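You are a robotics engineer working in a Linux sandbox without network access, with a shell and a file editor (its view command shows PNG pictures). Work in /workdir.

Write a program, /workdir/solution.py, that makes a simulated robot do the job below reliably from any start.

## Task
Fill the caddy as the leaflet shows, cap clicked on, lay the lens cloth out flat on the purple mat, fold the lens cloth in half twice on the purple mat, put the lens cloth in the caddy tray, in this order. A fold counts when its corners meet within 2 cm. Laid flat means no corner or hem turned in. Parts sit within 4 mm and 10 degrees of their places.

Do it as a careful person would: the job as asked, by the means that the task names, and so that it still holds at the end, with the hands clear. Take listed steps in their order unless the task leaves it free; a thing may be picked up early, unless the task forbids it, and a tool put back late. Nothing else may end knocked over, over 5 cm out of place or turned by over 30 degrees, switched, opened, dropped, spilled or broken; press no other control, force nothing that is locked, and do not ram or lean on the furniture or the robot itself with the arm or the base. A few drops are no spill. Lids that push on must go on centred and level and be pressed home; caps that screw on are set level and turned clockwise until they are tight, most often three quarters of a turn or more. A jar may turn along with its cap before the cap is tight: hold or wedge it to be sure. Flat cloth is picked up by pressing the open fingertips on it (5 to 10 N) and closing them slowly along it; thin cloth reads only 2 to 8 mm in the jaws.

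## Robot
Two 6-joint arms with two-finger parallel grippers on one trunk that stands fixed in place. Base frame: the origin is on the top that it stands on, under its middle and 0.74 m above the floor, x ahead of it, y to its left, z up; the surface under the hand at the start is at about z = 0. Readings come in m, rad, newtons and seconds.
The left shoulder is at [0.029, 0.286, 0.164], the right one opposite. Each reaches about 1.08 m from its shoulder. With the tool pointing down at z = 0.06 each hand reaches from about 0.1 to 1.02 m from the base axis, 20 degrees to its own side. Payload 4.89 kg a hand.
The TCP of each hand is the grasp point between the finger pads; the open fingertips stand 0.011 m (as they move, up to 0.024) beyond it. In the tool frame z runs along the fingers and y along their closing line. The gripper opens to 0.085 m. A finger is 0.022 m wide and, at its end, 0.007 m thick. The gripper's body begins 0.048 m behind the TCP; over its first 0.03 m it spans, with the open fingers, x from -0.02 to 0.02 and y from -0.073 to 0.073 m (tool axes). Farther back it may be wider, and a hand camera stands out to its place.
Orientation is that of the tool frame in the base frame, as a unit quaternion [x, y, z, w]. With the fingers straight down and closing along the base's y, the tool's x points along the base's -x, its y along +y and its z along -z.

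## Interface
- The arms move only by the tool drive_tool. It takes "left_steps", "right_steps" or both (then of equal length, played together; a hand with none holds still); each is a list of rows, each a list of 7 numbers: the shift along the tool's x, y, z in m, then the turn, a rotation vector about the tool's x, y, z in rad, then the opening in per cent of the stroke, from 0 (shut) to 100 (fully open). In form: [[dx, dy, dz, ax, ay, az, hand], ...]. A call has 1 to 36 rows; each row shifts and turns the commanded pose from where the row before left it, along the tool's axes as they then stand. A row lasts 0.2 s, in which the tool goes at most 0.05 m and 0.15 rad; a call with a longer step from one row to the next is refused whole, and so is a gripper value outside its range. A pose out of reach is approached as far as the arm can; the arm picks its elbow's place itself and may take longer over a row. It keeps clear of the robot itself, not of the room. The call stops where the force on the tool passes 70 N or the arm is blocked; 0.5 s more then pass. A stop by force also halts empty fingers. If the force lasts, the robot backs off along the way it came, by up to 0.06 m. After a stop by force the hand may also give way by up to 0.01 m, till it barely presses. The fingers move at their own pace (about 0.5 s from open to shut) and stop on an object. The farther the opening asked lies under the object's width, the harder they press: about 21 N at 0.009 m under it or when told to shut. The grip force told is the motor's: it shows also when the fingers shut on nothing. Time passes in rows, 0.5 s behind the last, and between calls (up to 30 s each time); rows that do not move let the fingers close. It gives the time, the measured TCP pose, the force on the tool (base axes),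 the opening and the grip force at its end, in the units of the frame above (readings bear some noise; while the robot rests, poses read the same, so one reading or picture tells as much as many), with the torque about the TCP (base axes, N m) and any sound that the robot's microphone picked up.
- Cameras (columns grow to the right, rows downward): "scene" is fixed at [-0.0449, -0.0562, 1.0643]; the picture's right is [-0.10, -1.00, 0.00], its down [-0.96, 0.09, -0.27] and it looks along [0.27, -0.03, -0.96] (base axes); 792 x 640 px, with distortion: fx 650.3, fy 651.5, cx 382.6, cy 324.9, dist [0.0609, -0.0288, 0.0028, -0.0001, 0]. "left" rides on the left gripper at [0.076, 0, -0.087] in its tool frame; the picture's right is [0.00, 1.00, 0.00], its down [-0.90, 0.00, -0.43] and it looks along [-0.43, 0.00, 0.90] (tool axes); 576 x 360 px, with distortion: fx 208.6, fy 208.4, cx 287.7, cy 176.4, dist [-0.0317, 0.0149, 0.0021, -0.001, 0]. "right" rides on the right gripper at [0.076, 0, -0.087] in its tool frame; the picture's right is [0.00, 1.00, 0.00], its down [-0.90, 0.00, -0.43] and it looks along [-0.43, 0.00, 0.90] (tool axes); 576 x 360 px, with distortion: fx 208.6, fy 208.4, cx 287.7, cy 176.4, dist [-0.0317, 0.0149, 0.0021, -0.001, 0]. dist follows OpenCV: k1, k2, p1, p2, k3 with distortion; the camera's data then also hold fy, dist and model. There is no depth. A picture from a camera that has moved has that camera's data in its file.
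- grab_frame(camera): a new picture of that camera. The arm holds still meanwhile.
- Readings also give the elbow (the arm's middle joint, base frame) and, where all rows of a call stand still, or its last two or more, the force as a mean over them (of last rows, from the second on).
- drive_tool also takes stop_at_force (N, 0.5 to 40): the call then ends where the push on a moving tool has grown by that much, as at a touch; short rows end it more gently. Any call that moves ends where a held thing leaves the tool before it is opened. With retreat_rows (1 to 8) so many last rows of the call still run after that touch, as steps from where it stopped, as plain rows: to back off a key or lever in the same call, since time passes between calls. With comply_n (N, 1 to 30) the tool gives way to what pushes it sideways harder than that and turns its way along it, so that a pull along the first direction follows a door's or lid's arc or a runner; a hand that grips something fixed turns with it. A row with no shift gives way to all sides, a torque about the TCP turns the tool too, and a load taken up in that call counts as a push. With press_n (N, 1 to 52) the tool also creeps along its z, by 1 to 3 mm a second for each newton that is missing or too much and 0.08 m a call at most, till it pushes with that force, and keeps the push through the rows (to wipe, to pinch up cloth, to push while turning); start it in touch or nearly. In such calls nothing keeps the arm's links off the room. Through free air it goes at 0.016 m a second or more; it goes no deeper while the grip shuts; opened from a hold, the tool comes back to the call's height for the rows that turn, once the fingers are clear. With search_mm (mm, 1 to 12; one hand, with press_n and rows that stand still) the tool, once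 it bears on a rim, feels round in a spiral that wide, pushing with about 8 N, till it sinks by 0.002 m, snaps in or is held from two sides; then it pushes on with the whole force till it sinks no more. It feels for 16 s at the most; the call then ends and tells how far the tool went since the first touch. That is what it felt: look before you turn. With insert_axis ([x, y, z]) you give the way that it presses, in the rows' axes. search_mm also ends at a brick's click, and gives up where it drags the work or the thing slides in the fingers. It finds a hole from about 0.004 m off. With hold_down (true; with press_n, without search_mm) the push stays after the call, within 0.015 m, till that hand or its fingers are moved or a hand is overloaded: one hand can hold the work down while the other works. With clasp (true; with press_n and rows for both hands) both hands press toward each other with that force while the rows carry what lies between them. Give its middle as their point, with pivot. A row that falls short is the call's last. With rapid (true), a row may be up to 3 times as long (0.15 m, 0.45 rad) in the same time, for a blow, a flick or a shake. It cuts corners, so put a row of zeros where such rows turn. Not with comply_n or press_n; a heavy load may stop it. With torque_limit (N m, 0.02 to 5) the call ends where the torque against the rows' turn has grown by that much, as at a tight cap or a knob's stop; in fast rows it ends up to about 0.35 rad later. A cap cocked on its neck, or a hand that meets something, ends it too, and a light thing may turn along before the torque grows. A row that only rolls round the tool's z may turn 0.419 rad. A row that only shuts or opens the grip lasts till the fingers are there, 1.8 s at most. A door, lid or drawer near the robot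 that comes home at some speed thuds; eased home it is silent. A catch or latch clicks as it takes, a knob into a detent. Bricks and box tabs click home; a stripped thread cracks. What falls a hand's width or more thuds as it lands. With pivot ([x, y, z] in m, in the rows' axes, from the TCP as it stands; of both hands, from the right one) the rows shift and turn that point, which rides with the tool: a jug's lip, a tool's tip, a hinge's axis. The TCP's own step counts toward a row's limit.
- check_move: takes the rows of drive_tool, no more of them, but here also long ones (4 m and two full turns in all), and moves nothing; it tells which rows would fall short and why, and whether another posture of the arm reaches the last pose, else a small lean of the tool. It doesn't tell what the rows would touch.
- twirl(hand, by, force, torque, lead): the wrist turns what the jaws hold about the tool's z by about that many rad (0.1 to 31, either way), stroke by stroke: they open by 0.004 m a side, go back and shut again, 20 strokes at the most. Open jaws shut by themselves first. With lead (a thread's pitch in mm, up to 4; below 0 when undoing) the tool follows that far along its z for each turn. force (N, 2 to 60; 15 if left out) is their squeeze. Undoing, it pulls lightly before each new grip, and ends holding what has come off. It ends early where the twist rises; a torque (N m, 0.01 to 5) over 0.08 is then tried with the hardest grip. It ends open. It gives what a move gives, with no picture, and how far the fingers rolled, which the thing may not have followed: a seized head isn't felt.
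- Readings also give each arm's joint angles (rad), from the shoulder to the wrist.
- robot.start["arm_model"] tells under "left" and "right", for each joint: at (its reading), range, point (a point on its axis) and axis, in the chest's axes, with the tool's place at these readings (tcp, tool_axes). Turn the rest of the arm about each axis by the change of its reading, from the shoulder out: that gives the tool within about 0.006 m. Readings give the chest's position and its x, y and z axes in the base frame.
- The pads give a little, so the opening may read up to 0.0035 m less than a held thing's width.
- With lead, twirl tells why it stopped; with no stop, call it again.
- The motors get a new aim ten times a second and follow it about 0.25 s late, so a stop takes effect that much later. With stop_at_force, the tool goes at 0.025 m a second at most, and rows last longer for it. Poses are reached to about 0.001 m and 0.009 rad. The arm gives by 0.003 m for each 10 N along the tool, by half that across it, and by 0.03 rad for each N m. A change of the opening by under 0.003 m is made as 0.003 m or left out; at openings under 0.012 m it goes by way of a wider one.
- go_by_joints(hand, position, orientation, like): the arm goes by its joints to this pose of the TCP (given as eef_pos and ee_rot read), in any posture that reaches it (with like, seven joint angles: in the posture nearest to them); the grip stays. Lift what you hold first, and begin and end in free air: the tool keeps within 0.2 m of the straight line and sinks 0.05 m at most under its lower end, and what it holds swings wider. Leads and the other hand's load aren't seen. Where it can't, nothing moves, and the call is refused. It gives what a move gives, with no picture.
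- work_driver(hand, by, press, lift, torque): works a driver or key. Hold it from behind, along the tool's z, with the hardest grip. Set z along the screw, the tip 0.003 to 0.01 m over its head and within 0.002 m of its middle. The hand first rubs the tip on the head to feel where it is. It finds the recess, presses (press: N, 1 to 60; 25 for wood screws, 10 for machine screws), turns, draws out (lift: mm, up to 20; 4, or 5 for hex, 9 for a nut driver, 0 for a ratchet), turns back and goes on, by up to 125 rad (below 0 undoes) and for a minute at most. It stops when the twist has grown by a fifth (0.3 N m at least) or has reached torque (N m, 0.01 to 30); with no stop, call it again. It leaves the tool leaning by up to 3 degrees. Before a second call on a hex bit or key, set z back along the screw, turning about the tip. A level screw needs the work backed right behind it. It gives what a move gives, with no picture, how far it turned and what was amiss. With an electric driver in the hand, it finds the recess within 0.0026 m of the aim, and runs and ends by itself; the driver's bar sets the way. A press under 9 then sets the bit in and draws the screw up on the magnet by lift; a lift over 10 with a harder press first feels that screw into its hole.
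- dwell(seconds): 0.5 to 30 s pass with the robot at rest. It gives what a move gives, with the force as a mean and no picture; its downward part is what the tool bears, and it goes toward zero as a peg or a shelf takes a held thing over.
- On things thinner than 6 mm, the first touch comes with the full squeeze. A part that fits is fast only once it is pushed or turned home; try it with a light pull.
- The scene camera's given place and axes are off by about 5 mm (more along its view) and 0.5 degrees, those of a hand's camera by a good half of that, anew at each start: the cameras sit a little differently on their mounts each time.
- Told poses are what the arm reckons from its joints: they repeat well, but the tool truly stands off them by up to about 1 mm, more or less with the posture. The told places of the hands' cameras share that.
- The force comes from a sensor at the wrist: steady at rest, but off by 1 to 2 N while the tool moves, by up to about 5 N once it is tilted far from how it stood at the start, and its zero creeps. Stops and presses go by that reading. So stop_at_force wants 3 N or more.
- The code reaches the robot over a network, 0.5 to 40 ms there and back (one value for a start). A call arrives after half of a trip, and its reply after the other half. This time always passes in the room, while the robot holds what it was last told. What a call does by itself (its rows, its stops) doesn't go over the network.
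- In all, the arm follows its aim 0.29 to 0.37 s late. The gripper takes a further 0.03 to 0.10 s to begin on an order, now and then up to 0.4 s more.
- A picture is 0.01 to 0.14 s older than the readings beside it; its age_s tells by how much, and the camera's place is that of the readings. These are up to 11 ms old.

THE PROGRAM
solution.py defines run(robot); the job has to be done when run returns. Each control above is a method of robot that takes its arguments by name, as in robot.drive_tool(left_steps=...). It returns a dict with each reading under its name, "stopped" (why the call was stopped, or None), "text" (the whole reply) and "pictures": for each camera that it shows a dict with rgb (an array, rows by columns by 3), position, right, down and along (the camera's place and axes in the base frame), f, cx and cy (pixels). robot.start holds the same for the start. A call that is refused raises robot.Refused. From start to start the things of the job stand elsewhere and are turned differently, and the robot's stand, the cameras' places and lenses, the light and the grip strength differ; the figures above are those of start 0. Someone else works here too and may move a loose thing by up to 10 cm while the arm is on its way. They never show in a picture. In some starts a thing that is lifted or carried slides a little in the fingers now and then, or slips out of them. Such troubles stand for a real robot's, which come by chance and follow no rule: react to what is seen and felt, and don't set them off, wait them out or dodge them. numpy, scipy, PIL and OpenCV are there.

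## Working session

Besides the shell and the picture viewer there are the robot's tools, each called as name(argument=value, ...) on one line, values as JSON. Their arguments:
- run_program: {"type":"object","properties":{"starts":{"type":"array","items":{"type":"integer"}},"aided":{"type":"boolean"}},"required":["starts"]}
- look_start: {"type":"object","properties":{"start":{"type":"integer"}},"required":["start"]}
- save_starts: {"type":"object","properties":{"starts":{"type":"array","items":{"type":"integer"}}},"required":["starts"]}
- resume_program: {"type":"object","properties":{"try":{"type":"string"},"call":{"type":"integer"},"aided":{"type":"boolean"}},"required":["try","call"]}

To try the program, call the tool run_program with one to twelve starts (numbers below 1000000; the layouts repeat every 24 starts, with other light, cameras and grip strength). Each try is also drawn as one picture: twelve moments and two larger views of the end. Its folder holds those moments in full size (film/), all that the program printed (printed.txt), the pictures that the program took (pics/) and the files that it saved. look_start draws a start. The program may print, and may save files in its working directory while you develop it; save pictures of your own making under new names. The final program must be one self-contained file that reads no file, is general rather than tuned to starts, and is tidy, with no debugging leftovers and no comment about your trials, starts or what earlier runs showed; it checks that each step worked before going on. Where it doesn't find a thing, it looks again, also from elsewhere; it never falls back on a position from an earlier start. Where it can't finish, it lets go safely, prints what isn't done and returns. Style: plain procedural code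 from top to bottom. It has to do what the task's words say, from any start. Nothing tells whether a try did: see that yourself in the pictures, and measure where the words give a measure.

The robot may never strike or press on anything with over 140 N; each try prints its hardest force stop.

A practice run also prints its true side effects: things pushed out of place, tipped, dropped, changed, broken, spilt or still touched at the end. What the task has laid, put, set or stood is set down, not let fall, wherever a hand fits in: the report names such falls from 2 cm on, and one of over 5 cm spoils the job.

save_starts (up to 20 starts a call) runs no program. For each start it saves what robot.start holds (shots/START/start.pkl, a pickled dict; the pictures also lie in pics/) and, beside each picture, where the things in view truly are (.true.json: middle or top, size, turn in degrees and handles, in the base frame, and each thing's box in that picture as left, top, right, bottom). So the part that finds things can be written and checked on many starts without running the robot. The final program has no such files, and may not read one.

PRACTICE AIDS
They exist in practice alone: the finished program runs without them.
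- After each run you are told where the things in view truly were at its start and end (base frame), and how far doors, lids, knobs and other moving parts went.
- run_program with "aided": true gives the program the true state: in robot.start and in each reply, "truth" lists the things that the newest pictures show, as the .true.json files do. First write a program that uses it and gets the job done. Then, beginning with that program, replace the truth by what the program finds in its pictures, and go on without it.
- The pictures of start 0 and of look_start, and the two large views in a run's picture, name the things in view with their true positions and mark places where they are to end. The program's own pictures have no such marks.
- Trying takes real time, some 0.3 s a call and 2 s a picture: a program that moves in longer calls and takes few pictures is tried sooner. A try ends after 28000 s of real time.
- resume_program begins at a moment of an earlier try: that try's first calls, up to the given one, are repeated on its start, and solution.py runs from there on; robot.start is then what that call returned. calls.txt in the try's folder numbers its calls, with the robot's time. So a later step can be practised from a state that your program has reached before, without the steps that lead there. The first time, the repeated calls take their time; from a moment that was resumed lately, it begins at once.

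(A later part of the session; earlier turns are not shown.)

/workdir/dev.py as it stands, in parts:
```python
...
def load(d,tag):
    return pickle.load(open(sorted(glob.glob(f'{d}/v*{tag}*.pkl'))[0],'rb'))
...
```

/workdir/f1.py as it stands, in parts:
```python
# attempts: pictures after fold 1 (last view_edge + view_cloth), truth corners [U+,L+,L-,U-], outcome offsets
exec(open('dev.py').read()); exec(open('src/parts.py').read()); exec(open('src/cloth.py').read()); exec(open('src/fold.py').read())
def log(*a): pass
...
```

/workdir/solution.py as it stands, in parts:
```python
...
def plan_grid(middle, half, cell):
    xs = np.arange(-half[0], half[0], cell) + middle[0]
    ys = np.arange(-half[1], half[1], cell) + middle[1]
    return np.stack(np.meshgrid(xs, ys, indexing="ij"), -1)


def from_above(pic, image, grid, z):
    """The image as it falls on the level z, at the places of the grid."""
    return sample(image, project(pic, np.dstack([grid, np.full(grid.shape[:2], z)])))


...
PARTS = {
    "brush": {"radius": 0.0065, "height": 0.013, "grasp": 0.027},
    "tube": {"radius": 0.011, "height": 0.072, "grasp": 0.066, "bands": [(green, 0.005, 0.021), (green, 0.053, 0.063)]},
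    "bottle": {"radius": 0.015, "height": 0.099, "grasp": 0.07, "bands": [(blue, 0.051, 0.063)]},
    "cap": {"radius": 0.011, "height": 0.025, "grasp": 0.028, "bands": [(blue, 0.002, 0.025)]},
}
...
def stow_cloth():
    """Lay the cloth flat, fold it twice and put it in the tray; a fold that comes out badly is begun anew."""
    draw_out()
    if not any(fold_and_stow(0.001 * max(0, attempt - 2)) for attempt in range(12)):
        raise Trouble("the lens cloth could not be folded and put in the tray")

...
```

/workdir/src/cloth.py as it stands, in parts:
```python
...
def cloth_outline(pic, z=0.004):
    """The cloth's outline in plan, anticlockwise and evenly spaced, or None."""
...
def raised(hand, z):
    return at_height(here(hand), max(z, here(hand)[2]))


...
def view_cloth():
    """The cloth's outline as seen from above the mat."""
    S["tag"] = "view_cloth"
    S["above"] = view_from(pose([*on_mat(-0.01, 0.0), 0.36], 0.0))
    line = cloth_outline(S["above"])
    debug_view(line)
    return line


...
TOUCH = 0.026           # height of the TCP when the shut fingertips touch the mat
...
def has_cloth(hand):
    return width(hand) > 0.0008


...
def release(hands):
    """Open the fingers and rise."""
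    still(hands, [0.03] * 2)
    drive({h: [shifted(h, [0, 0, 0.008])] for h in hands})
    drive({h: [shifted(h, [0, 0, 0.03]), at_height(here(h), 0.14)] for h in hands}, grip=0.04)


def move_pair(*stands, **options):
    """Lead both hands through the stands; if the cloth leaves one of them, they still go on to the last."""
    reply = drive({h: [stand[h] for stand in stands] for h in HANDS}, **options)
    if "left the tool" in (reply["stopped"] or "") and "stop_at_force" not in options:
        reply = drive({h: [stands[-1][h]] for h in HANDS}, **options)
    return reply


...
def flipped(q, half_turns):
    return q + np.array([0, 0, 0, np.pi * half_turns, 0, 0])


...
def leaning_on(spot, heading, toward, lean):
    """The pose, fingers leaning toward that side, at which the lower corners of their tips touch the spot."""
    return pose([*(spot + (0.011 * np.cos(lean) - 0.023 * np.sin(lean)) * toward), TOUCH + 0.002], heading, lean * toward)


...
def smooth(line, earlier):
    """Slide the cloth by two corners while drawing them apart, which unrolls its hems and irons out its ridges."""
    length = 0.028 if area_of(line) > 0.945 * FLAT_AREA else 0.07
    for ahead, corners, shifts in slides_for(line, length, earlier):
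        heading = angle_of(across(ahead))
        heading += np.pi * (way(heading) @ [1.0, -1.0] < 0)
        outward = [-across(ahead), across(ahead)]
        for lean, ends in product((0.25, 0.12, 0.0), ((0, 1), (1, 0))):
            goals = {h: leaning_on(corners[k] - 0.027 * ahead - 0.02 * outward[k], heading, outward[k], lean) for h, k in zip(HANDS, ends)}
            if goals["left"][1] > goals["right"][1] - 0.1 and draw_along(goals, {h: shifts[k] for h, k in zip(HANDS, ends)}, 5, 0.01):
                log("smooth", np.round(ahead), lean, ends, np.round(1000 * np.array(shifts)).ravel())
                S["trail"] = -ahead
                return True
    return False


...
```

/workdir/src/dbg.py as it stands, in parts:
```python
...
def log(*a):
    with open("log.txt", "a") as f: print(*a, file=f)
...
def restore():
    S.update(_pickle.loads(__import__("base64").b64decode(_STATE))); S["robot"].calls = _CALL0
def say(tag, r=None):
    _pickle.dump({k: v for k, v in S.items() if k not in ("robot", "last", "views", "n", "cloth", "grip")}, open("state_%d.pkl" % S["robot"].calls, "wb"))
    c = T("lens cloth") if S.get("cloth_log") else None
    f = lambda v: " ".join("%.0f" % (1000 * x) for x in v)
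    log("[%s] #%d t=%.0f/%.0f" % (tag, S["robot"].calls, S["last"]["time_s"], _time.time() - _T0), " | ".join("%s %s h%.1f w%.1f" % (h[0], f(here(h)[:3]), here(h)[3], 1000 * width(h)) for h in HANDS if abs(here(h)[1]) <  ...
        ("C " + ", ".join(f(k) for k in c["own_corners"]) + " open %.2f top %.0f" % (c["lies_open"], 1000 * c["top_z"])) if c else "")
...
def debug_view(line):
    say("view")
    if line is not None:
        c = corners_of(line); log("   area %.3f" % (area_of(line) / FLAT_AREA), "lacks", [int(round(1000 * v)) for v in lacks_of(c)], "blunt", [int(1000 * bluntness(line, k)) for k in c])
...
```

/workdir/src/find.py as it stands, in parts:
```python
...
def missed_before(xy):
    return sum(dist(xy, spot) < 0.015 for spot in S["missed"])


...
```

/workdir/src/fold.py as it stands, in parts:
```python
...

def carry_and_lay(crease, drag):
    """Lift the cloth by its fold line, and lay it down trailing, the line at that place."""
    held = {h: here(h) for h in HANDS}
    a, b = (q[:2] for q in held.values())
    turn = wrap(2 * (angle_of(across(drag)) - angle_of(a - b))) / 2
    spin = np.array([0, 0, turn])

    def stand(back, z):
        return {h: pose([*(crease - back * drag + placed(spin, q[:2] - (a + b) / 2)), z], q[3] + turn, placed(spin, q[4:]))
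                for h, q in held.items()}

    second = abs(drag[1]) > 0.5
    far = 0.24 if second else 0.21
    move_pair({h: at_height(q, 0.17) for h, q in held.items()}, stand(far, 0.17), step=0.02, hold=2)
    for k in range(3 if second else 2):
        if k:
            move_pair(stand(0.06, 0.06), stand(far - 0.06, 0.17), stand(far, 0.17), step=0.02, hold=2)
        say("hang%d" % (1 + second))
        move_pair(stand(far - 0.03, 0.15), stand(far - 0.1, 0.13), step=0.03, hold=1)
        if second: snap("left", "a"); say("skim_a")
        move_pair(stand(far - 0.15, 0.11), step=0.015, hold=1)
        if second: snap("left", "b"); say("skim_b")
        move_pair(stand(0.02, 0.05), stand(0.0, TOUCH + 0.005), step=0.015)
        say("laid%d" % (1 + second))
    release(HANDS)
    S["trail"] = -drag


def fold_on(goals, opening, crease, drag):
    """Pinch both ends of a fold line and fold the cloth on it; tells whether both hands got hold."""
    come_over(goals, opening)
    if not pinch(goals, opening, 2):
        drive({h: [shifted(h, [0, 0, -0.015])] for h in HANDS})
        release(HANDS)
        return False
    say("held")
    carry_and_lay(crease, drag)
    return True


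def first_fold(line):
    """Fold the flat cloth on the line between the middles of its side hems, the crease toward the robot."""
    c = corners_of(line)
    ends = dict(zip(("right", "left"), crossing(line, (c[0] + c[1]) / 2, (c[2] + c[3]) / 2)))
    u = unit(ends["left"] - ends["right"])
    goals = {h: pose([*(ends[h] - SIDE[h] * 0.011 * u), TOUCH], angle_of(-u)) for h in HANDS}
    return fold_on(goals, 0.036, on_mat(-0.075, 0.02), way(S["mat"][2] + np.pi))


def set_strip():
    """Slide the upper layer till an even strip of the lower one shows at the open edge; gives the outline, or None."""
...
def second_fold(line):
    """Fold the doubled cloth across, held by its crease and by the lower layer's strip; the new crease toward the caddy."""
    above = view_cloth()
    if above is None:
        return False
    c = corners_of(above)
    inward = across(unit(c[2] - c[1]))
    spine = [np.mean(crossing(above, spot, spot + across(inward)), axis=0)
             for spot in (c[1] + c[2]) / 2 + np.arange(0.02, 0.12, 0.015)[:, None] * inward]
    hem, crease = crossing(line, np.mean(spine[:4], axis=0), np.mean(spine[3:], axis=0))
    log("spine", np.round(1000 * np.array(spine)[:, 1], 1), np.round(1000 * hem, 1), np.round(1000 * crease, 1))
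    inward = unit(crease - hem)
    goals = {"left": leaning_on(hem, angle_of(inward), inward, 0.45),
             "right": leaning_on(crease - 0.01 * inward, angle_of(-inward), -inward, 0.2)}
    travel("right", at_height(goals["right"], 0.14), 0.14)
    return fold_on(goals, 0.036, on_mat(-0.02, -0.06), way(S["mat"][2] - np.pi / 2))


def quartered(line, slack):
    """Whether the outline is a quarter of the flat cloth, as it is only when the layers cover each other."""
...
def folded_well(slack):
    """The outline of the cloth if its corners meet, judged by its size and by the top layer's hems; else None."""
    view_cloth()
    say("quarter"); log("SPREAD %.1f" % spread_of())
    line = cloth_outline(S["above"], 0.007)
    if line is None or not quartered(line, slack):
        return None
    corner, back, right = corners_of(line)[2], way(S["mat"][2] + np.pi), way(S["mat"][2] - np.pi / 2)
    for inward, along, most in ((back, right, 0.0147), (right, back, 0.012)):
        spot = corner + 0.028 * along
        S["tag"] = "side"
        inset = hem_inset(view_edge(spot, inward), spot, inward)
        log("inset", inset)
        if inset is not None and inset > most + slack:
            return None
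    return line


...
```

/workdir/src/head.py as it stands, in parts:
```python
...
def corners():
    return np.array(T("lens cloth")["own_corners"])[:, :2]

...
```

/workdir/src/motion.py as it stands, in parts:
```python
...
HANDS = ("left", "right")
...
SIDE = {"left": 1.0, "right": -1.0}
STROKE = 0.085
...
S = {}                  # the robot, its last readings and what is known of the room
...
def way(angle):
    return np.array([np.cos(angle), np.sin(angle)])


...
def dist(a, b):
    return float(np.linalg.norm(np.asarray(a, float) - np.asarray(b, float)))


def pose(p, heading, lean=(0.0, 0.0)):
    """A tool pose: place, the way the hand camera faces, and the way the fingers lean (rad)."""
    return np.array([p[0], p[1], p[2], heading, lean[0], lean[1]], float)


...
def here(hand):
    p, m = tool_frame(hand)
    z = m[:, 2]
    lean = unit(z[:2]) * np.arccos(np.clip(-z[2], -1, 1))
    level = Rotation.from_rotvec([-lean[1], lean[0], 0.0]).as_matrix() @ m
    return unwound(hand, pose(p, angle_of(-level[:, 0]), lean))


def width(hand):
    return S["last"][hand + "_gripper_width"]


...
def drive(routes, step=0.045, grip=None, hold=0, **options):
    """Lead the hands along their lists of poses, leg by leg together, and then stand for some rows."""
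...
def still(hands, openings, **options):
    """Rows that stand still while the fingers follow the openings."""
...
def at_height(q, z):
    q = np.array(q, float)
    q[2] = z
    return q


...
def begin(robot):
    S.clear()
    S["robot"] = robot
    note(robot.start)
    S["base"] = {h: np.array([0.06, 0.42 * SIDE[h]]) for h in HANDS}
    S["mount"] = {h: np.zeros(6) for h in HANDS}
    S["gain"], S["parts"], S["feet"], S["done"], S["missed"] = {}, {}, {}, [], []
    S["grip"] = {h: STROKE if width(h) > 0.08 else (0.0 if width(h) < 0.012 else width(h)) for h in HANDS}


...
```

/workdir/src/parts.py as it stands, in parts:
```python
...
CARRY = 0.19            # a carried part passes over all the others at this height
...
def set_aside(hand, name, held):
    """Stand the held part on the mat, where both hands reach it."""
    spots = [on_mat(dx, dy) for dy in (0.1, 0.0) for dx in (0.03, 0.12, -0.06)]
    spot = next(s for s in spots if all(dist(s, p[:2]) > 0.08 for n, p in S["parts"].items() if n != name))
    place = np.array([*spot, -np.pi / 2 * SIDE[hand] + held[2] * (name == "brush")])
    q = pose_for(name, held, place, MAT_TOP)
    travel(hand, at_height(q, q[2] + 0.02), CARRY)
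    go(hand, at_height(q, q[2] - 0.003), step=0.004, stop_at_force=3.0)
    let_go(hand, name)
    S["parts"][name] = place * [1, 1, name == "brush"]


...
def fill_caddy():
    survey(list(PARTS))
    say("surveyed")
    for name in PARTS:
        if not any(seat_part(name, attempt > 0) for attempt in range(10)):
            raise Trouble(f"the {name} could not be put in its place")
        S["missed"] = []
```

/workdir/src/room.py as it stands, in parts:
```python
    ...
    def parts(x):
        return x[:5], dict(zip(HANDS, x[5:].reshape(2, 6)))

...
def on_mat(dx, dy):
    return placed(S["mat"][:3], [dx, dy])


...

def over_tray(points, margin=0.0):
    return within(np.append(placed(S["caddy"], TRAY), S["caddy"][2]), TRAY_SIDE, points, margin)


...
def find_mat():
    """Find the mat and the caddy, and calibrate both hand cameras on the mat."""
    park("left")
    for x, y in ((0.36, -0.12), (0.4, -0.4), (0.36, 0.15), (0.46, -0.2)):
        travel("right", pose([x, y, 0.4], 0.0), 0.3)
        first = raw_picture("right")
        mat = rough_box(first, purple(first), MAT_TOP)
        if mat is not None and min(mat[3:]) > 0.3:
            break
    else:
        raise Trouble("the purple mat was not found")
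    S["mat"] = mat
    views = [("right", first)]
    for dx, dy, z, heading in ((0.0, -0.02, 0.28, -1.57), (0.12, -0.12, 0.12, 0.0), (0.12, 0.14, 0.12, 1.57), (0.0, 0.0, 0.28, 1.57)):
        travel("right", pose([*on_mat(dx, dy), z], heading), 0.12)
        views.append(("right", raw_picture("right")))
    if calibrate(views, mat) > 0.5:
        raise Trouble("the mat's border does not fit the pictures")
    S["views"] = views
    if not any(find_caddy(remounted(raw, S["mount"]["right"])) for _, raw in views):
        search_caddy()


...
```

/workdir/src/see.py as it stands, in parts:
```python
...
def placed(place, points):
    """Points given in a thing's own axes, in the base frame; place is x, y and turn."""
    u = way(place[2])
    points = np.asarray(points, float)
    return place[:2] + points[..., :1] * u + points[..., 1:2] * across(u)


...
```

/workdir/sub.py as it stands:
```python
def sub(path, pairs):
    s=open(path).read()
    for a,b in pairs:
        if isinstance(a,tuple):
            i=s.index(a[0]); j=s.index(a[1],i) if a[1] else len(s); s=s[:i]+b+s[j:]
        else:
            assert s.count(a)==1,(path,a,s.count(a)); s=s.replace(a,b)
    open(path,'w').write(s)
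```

```bash
cd /workdir; for s in 103 104 106 110 114; do echo == $s; grep -A7 "^\[quarter\]" runs/069_start$s/log.txt | cut -c1-150 | grep -v "^\[view\]\|area\|^--"; done; grep -B8 -A4 "#155 t" runs/069_start107/log.txt | cut -c1-220
```

```text
== 103
[quarter] #272 t=498/2014 l 459 390 302 h-1.6 w85.0 | r 370 10 360 h0.0 w85.0  C 412 87 3, 409 87 7, 414 76 11, 412 71 3 open 0.26 top 22
SPREAD 16.3
spans [136. 142. 129. 135.]
inset None
inset 0.014000000000000012
[pinch] #286 t=535/2141 r 374 36 48 h-0.0 w2.0  C 412 85 3, 410 83 11, 421 55 25, 412 72 3 open 0.24 top 36
== 104
[quarter] #221 t=415/1600 l 461 390 299 h-1.6 w85.1 | r 371 10 360 h-0.0 w85.1  C 418 73 3, 415 70 10, 439 72 7, 412 76 5 open 0.26 top 29
SPREAD 27.3
spans [131. 133. 139. 150.]
[pinch] #230 t=436/1678 r 402 24 48 h-0.0 w3.8  C 418 73 4, 420 48 13, 444 51 3, 412 75 6 open 0.25 top 37
[quarter] #376 t=744/3388 l 460 391 298 h-1.6 w85.1 | r 371 11 360 h0.0 w85.1  C 428 74 6, 417 67 3, 416 72 18, 423 73 19 open 0.25 top 28
SPREAD 13.0
spans [130. 136. 128. 131.]
inset 0.012500000000000011
inset 0.005500000000000005
caddy [ 0.3516 -0.2801  0.0023] 0.86 1.00
[gripped] #388 t=781/3471 r 353 -52 47 h-0.1 w3.2  C 428 74 7, 417 67 3, 416 73 17, 423 74 18 open 0.23 top 37
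caddy [ 0.3513 -0.2816  0.0004] 0.42 0.99
== 106
[quarter] #232 t=447/1680 l 462 390 300 h-1.6 w85.1 | r 370 10 360 h-0.0 w85.1  C 415 68 10, 421 68 3, 423 75 3, 420 76 6 open 0.26 top 25
SPREAD 10.6
spans [131. 134. 134. 135.]
inset 0.008000000000000007
inset 0.01200000000000001
[pinch] #247 t=483/1763 r 381 28 48 h0.0 w2.8  C 420 35 29, 421 68 3, 422 77 3, 405 76 8 open 0.25 top 43
[quarter] #392 t=773/3164 l 461 390 299 h-1.6 w85.1 | r 371 11 360 h-0.0 w85.1  C 417 73 3, 403 77 10, 430 76 4, 423 73 4 open 0.24 top 28
SPREAD 27.0
spans [127. 121. 134. 143.]
[pinch] #402 t=793/3236 r 392 24 48 h-0.0 w3.5  C 417 73 4, 402 55 18, 425 60 5, 423 65 4 open 0.22 top 45
== 110
[quarter] #271 t=460/1709 l 461 389 302 h-1.6 w85.2 | r 372 10 360 h0.0 w85.2  C 422 73 3, 412 64 5, 312 131 13, 316 115 3 open 0.31 top 36
SPREAD 124.4
spans [155. 131. 139. 164.]
[pinch] #280 t=481/1786 r 382 24 48 h0.0 w4.1  C 422 73 3, 414 42 8, 325 132 3, 315 119 3 open 0.31 top 46
[quarter] #449 t=833/3728 l 460 390 298 h-1.6 w85.2 | r 371 11 359 h-0.0 w85.2  C 417 67 21, 406 70 20, 424 76 5, 425 62 6 open 0.25 top 28
SPREAD 20.6
spans [131. 137. 130. 134.]
inset 0.005500000000000005
inset 0.015000000000000013
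[pinch] #463 t=865/3787 r 386 26 48 h0.0 w1.9  C 425 45 18, 406 68 21, 424 76 5, 425 62 6 open 0.23 top 37
== 114
[quarter] #248 t=460/1790 l 459 390 300 h-1.6 w84.7 | r 370 12 360 h0.0 w84.7  C 411 69 12, 413 76 13, 424 78 7, 417 66 3 open 0.26 top 34
SPREAD 15.8
spans [130. 135. 129. 137.]
inset 0.009500000000000008
inset 0.016500000000000015
[pinch] #263 t=496/1883 r 384 28 48 h0.0 w2.0  C 400 44 10, 412 76 14, 423 78 7, 416 66 3 open 0.25 top 38
[quarter] #385 t=756/3229 l 461 390 301 h-1.6 w85.3 | r 371 12 359 h0.0 w85.3  C 427 61 3, 424 69 10, 426 71 15, 425 57 15 open 0.26 top 27
SPREAD 14.0
spans [126. 131. 133. 136.]
inset 0.006000000000000005
inset 0.009000000000000008
caddy [ 0.3498 -0.2811 -0.0047] 0.86 1.00
[gripped] #397 t=793/3328 r 350 -53 47 h-0.1 w3.1  C 427 61 3, 424 69 11, 427 71 15, 425 57 15 open 0.23 top 44
caddy [ 0.349  -0.2809 -0.001 ] 0.41 1.00
[taut] #134 t=243/787 l 221 167 330 h0.2 w1.9 | r 221 -108 330 h-0.7 w1.1 stopped in row 17 (right hand): the force on the tool changed by as mu C 220 -108 327, 213 -35 78, 144 192 159, 170 152 270 open 0.17 top 327
[stroked] #139 t=256/873 l 491 196 23 h0.2 w57.2 | r 490 -129 21 h-0.7 w56.7  C 501 -90 9, 244 -7 4, 346 250 1, 418 158 4 open 0.79 top 25
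[view] #142 t=261/888 l 458 389 300 h-1.6 w85.3 | r 372 11 360 h-0.0 w85.3  C 501 -89 9, 244 -7 4, 345 250 1, 415 155 4 open 0.79 top 25
   area 0.795 lacks [8, 60, -1, 5, 19, 96] blunt [3, 8, 1, 3]
[drawn] #148 t=273/928 l 510 163 76 h-1.6 w30.5 | r 509 -86 78 h-1.6 w30.5  C 543 -102 10, 276 -38 5, 338 228 1, 449 151 6 open 0.82 top 24
smooth [1. 0.] 0.25 (1, 0) [ 40. -19.  32.  -2.]
[view] #150 t=277/936 l 461 390 301 h-1.6 w85.3 | r 371 11 359 h-0.0 w85.3  C 543 -102 10, 276 -38 5, 338 228 1, 449 151 6 open 0.82 top 24
   area 0.833 lacks [0, 57, 3, -11, -1, 82] blunt [3, 10, 3, 2]
  #155 t=286 STOP stopped in row 8 (left hand): the force on the tool passed its limit at 70 N (the readings are from after the stop); the commanded pose is now the measured one []
[drawn] #156 t=288/971 l 328 192 77 h-1.6 w29.7 | r 289 -52 78 h-1.6 w29.7  C 535 -101 10, 261 -63 4, 297 209 1, 421 140 4 open 0.85 top 23
smooth [-1. -0.] 0.25 (0, 1) [-100.  -45.  -39.  -66.]
[view] #158 t=291/979 l 460 390 300 h-1.6 w85.3 | r 370 10 360 h-0.0 w85.3  C 535 -101 10, 261 -63 4, 297 209 1, 421 140 4 open 0.85 top 23
   area 0.867 lacks [-3, 50, -2, -17, -3, 84] blunt [2, 10, 1, 3]
```

```bash
cd /workdir; python3 - <<'E'
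from sub import sub
sub('src/fold.py',[(('    second = abs(drag[1]) > 0.5','    release(HANDS)\n    S["trail"] = -drag'),
'''    move_pair({h: at_height(q, 0.17) for h, q in held.items()}, stand(run, 0.17), step=0.02, hold=2)
    say("hang")
    move_pair(stand(run - 0.03, 0.15), stand(run - 0.1, 0.13), step=0.03, hold=2)
    move_pair(stand(run - 0.15, 0.11), step=0.015, hold=2)
    move_pair(stand(0.02, 0.05), stand(0.0, TOUCH + 0.005), step=0.015)
    say("laid")
'''),
('def carry_and_lay(crease, drag):\n    """Lift the cloth by its fold line, and lay it down trailing, the line at that place."""',
 'def carry_and_lay(crease, drag, run):\n    """Lift the cloth by its fold line, let the hems brush the mat till all trail behind, and lay the line at that place."""'),
('def fold_on(goals, opening, crease, drag):','def fold_on(goals, opening, crease, drag, run):'),
('    carry_and_lay(crease, drag)','    carry_and_lay(crease, drag, run)'),
('way(S["mat"][2] + np.pi))\n\n\ndef set_strip','way(S["mat"][2] + np.pi), 0.21)\n\n\ndef set_strip'),
('way(S["mat"][2] - np.pi / 2))\n\n\ndef quartered','way(S["mat"][2] - np.pi / 2), 0.24)\n\n\ndef quartered'),
('(right, back, 0.012)','(right, back, 0.013)')])
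sub('src/room.py',[('def over_tray(points','''def onto_mat(xy, margin):
    """The nearest place that lies on the mat by this margin."""
    half = S["mat"][3:5] / 2 - margin
    return on_mat(*np.clip(placed(S["mat"][:3] * [0, 0, -1], xy - S["mat"][:2]), -half, half))


def over_tray(points''')])
sub('src/cloth.py',[('''            goals = {h: leaning_on(corners[k] - 0.027 * ahead - 0.02 * outward[k], heading, outward[k], lean) for h, k in zip(HANDS, ends)}
''','''            goals = {h: leaning_on(spots[k], heading, outward[k], lean) for h, k in zip(HANDS, ends)}
'''),('''        for lean, ends in product((0.25''','''        spots = [onto_mat(corner - 0.027 * ahead - 0.02 * side, 0.026) for corner, side in zip(corners, outward)]
        for lean, ends in product((0.25''')])
E
ls shots/1 shots/1/pics 2>/dev/null; ls -d runs/*start1 runs/*start25 runs/*start49 runs/*start73 runs/*start97 2>/dev/null; python3 - <<'E'
import json,glob
for f in glob.glob('/workdir/shots/1/pics/*scene*.true.json'):
    for t in json.load(open(f)): print({k:v for k,v in t.items() if k in('name','centre','top','size','yaw','own_corners')})
E
```

```text
shots/1:
pics
start.pkl

shots/1/pics:
000_left.json
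000_left.png
000_left.true.json
000_right.json
000_right.png
000_right.true.json
000_scene.json
000_scene.png
000_scene.true.json
runs/003_start25
runs/014_start1
runs/065_start25Traceback (most recent call last):
  File "<stdin>", line 3, in <module>
AttributeError: 'str' object has no attribute 'items'
```

look_start(start=1)

```text
time_s: 0.0
left_eef_pos: [0.466, -0.0893, 0.2697]
left_ee_rot: [0.0, 1.0, 0.0, 0.0]
left_force: [0.0, 0.0, 0.0]
left_wrist_torque: [0.0, 0.0, 0.0]
left_gripper_width: 0.0851
left_finger_force: 0.0
left_joint angles: [0.691, 0.358, 0.0, 1.342, 1.7, 1.571, 0.691]
left_elbow: [0.1699, 0.3201, 0.5619]
right_eef_pos: [0.4294, -0.5426, 0.3195]
right_ee_rot: [-0.001, 1.0, -0.001, 0.0]
right_force: [0.0, 0.0, 0.0]
right_wrist_torque: [0.0, 0.0, 0.0]
right_gripper_width: 0.0851
right_finger_force: 0.1
right_joint angles: [-0.672, -0.304, 0.0, 1.895, 1.593, 1.573, -0.672]
right_elbow: [-0.035, -0.335, 0.57]
chest position: [0.0001, -0.0, 0.1639]
chest axes: [[1.0, 0.0004, 0.0], [-0.0004, 1.0, 0.0], [0.0, 0.0, 1.0]]
pictures: runs/070_start1/pics/000_scene.png, runs/070_start1/pics/000_right.png, runs/070_start1/pics/000_left.png
```

View /workdir/runs/070_start1/pics/000_scene.png

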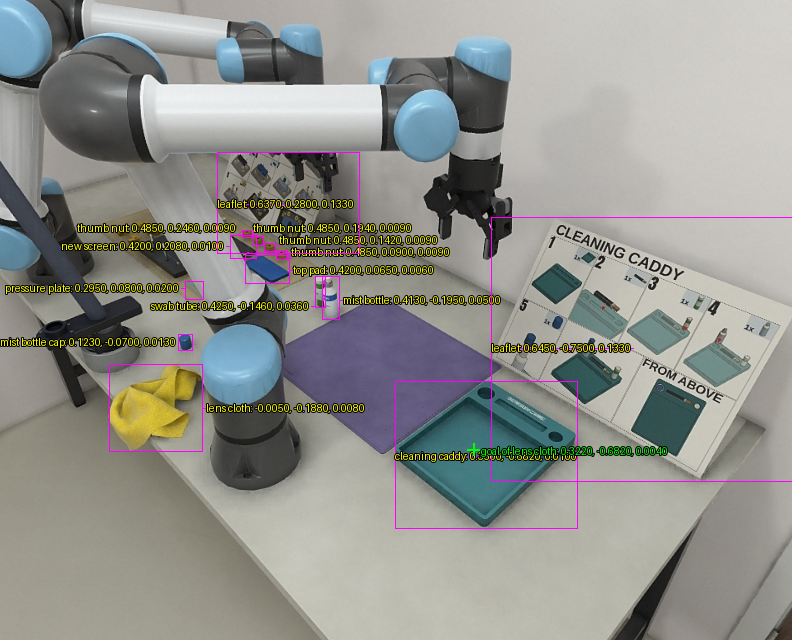

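```bash
cd /workdir; python3 - <<'E'
import json,glob
for s in (1,25):
  for f in glob.glob('/workdir/shots/%d/pics/*scene*.true.json'%s):
    j=json.load(open(f)); L=[v for v in j.values() if isinstance(v,list) and v and isinstance(v[0],dict)][0]
    for t in L: print(s,t['name'],t.get('centre') or t.get('top'),t.get('size'),t.get('yaw'),t.get('own_corners',''))
E
cut -c1-200 runs/065_start25/log.txt | tail -40; cat runs/065_start25/printed.txt
```

```text
1 swab tube [0.425, -0.146, 0.036] [0.023, 0.023, 0.072] -127.0 
1 mist bottle [0.413, -0.195, 0.05] [0.03, 0.03, 0.099] -109.0 
1 mist bottle cap [0.123, -0.07, 0.013] [0.023, 0.023, 0.025] -139.0 
1 lens cloth [-0.005, -0.188, 0.008] None None [[0.087, -0.215, 0.006], [0.074, -0.134, 0.013], [-0.066, -0.162, -0.098], [-0.012, -0.296, 0.001]]
1 purple mat [0.38, -0.39, 0.002] [0.36, 0.336] -90.0 
1 caddy tray [0.322, -0.682, 0.004] [0.182, 0.182] -90.0 
1 top pad [0.42, 0.065, 0.006] [0.12, 0.056, 0.008] -90.0 
1 thumb nut [0.485, 0.09, 0.009] [0.026, 0.026, 0.014] -90.0 
1 cleaning caddy [0.35, -0.682, 0.01] [0.196, 0.252, 0.02] -90.0 
1 thumb nut [0.485, 0.142, 0.009] [0.026, 0.026, 0.014] -90.0 
1 pressure plate [0.295, 0.08, 0.02] [0.12, 0.116, 0.035] -90.0 
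1 leaflet [0.645, -0.75, 0.133] [0.42, 0.193, 0.265] -90.0 
1 thumb nut [0.485, 0.194, 0.009] [0.026, 0.026, 0.014] -90.0 
1 new screen [0.42, 0.208, 0.01] [0.123, 0.057, 0.003] -90.0 
1 thumb nut [0.485, 0.246, 0.009] [0.026, 0.026, 0.014] -90.0 
1 leaflet [0.637, 0.28, 0.133] [0.42, 0.193, 0.265] -90.0 
25 dust brush [0.121, -0.282, 0.007] [0.1, 0.013, 0.013] 167.0 
25 swab tube [0.425, -0.146, 0.036] [0.023, 0.023, 0.072] -127.0 
25 mist bottle [0.413, -0.195, 0.05] [0.03, 0.03, 0.099] -109.0 
25 mist bottle cap [0.123, -0.07, 0.013] [0.023, 0.023, 0.025] -139.0 
25 lens cloth [-0.005, -0.188, 0.008] None None [[0.087, -0.215, 0.006], [0.074, -0.134, 0.013], [-0.066, -0.162, -0.098], [-0.012, -0.296, 0.001]]
25 purple mat [0.38, -0.39, 0.002] [0.36, 0.336] -90.0 
25 caddy tray [0.322, -0.682, 0.004] [0.182, 0.182] -90.0 
25 thumb nut [0.485, 0.09, 0.009] [0.026, 0.026, 0.014] -90.0 
25 top pad [0.42, 0.065, 0.006] [0.12, 0.056, 0.008] -90.0 
25 thumb nut [0.485, 0.142, 0.009] [0.026, 0.026, 0.014] -90.0 
25 cleaning caddy [0.35, -0.682, 0.01] [0.196, 0.252, 0.02] -90.0 
25 thumb nut [0.485, 0.194, 0.009] [0.026, 0.026, 0.014] -90.0 
25 pressure plate [0.295, 0.08, 0.02] [0.12, 0.116, 0.035] -90.0 
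25 new screen [0.42, 0.208, 0.01] [0.123, 0.057, 0.003] -90.0 
25 leaflet [0.637, 0.28, 0.133] [0.42, 0.193, 0.265] -90.0 
25 leaflet [0.645, -0.75, 0.133] [0.42, 0.193, 0.265] -90.0 cut: runs/065_start25/log.txt: No such file or directory
cat: runs/065_start25/printed.txt: No such file or directory
```

```bash
cd /workdir; cat lint.py; python3 - <<'E'
from sub import sub
sub('src/cloth.py',[('''    line = cloth_outline(S["above"])
    debug_view(line)
    return line
''','''    debug_view(cloth_outline(S["above"]))
    return cloth_outline(S["above"])
''')])
sub('src/motion.py',[('''    S["grip"] = {h: STROKE if width(h) > 0.08 else (0.0 if width(h) < 0.012 else width(h)) for h in HANDS}
''','''    S["grip"] = {h: STROKE for h in HANDS}
''')])
sub('src/dbg.py',[('''S["robot"].calls = _CALL0
''','''S["robot"].calls = _CALL0
    S["grip"] = {h: STROKE if width(h) > 0.08 else (0.0 if width(h) < 0.012 else width(h)) for h in HANDS}
''')])
sub('src/room.py',[('    S["views"] = views\n','')])
sub('src/parts.py',[('''    spot = next(s for s in spots if all(dist(s, p[:2]) > 0.08 for n, p in S["parts"].items() if n != name))
''','''    spot = max(spots, key=lambda s: min([0.08] + [dist(s, p[:2]) for other, p in S["parts"].items() if other != name]))
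''')])
E
cat > src/head.py <<'E'
"""Fill the cleaning caddy and click the cap on, lay the lens cloth flat, fold it twice and put it in the tray.

Everything is found with the hand cameras, which are first calibrated on the mat's border. Each step is checked
by sight, by the jaws' opening or by sound, and is done again if it did not work.
"""
E
cat > src/main.py <<'E'
# ---------------------------------------------------------------- the job

def withdraw():
    """Set down on the mat what the hands still hold, open them and raise them clear."""
    holding = [h for h in HANDS if S["grip"][h] == 0.0 and has_cloth(h)]
    if holding:
        over = {h: pose([*on_mat(0.05, 0.1 * SIDE[h]), CARRY], here(h)[3]) for h in holding}
        drive({h: [raised(h, CARRY), q, at_height(q, 0.12)] for h, q in over.items()})
        drive({h: [at_height(q, TOUCH)] for h, q in over.items()}, step=0.005, stop_at_force=3.0)
        still(holding, [0.05] * 2)
    drive({h: [raised(h, 0.25)] for h in HANDS})


def run(robot):
    begin(robot)
    try:
        find_mat()
        fill_caddy()
        stow_cloth()
        print("The caddy is filled, and the lens cloth lies folded in its tray.")
    except (Trouble, robot.Refused) as trouble:
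        undone = [f"the {name} in its place" for name in PARTS if name not in S["done"]]
        print(f"Stopped: {trouble}. Not done: {', '.join(undone + ['the lens cloth folded and in the tray'])}.")
    withdraw()
E
cat > release.py <<'E'
import re,py_compile
out=[]
for f in 'head motion cam see room find parts cloth fold main'.split():
    text=open(f'/workdir/src/{f}.py').read()
    lines=[]
    for l in text.split('\n'):
        m=re.match(r'(\s*)say\("[^"]*", (.*)\)$',l)
        if m: lines.append(m.group(1)+m.group(2)); continue
        if re.match(r'\s*(say|log|snap|debug_\w+)\(|\s*S\["tag"\] =',l): continue
        lines.append(l)
    out.append('\n'.join(lines).strip('\n'))
s=out[0]+'\n'+'\n\n\n'.join(out[1:])+'\n'
s=re.sub(r'\n{4,}','\n\n\n',s)
assert not re.search(r'\b(say|log|snap|debug_\w+|spread_of|T)\(',s.replace('np.log(','')), re.findall(r'.*\b(?:say|log|snap|debug_\w+|spread_of|T)\(.*',s.replace('np.log(',''))
open('/workdir/solution.py','w').write(s); py_compile.compile('/workdir/solution.py',doraise=True)
print(len(s.split('\n')),'lines; longest',max(map(len,s.split('\n'))))
E
python3 release.py; python3 -m pyflakes solution.py 2>&1 | head; awk 'length>135' solution.py | wc -l
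```

```text
import ast,builtins,sys,symtable
src=open(sys.argv[1] if len(sys.argv)>1 else 'solution.py').read()
top=symtable.symtable(src,'s','exec'); known={s.get_name() for s in top.get_symbols() if s.is_assigned() or s.is_imported()}|set(dir(builtins))
used=set()
def walk(t):
    for s in t.get_symbols():
        if s.is_referenced() and (s.is_global() or t is top):
            used.add(s.get_name())
            if s.get_name() not in known: print('UNDEFINED',s.get_name(),'in',t.get_name())
    for c in t.get_children(): walk(c)
walk(top)
print('unused:',sorted(n for n in known-set(dir(builtins))-used))
1845 lines; longest 150
python3.13: No module named pyflakes
3
```

```bash
cd /workdir; python3 lint.py; awk 'length>135' solution.py; cp solution.py release_v1.py; rm -rf src_v1; cp -r src src_v1; sed -n '/^def carry_and_lay/,/^def first_fold/p' solution.py
```

```text
unused: ['run']
    hollow = from_above(pic, b, plan_grid(middle, (0.005, 0.005), 0.001), z).mean() < 0.7 * np.percentile(from_above(pic, b, patches[0][None], z), 90)
    marks = [placed(np.array([*xy, heading]), [[s, side * (opening / 2 + t)] for s in (-0.009, -0.003, 0.003, 0.009) for t in (0.0, 0.005)])
        options = [(angle - 8 * q[0] + 3 * missed_before(q[:2]), flipped(q, k)) for angle, q in pinches if q is not None for k in (0, 1)]
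def carry_and_lay(crease, drag, run):
    """Lift the cloth by its fold line, let the hems brush the mat till all trail behind, and lay the line at that place."""
    held = {h: here(h) for h in HANDS}
    a, b = (q[:2] for q in held.values())
    turn = wrap(2 * (angle_of(across(drag)) - angle_of(a - b))) / 2
    spin = np.array([0, 0, turn])

    def stand(back, z):
        return {h: pose([*(crease - back * drag + placed(spin, q[:2] - (a + b) / 2)), z], q[3] + turn, placed(spin, q[4:]))
                for h, q in held.items()}

    move_pair({h: at_height(q, 0.17) for h, q in held.items()}, stand(run, 0.17), step=0.02, hold=2)
    move_pair(stand(run - 0.03, 0.15), stand(run - 0.1, 0.13), step=0.03, hold=2)
    move_pair(stand(run - 0.15, 0.11), step=0.015, hold=2)
    move_pair(stand(0.02, 0.05), stand(0.0, TOUCH + 0.005), step=0.015)
    release(HANDS)
    S["trail"] = -drag


def fold_on(goals, opening, crease, drag, run):
    """Pinch both ends of a fold line and fold the cloth on it; tells whether both hands got hold."""
    come_over(goals, opening)
    if not pinch(goals, opening, 2):
        drive({h: [shifted(h, [0, 0, -0.015])] for h in HANDS})
        release(HANDS)
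        return False
    carry_and_lay(crease, drag, run)
    return True


def first_fold(line):
```

```bash
cd /workdir; python3 - <<'E'
from sub import sub
import re
s=open('src/fold.py').read()
s=s.replace('crease, drag, run)','crease, drag, sweep)').replace('stand(run','stand(sweep')
open('src/fold.py','w').write(s)
sub('src/find.py',[('''    hollow = from_above(pic, b, plan_grid(middle, (0.005, 0.005), 0.001), z).mean() < 0.7 * np.percentile(from_above(pic, b, patches[0][None], z), 90)
''','''    brightest = np.percentile(from_above(pic, b, patches[0][None], z), 90)
    hollow = from_above(pic, b, plan_grid(middle, (0.005, 0.005), 0.001), z).mean() < 0.7 * brightest
''')])
sub('src/cloth.py',[('''    marks = [placed(np.array([*xy, heading]), [[s, side * (opening / 2 + t)] for s in (-0.009, -0.003, 0.003, 0.009) for t in (0.0, 0.005)])
             for side in (-1, 1)]
''','''    fingertip = np.array(list(product((-0.009, -0.003, 0.003, 0.009), (opening / 2, opening / 2 + 0.005))))
    marks = [placed(np.array([*xy, heading]), side * fingertip) for side in (-1, 1)]
'''),('''        options = [(angle - 8 * q[0] + 3 * missed_before(q[:2]), flipped(q, k)) for angle, q in pinches if q is not None for k in (0, 1)]
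''','''        options = [(angle - 8 * q[0] + 3 * missed_before(q[:2]), flipped(q, k))
                   for angle, q in pinches if q is not None for k in (0, 1)]
''')])
E
python3 release.py; python3 lint.py; cp solution.py release_v1.py; rm -rf src_v1; cp -r src src_v1
```

```text
1847 lines; longest 134
unused: ['run']
```

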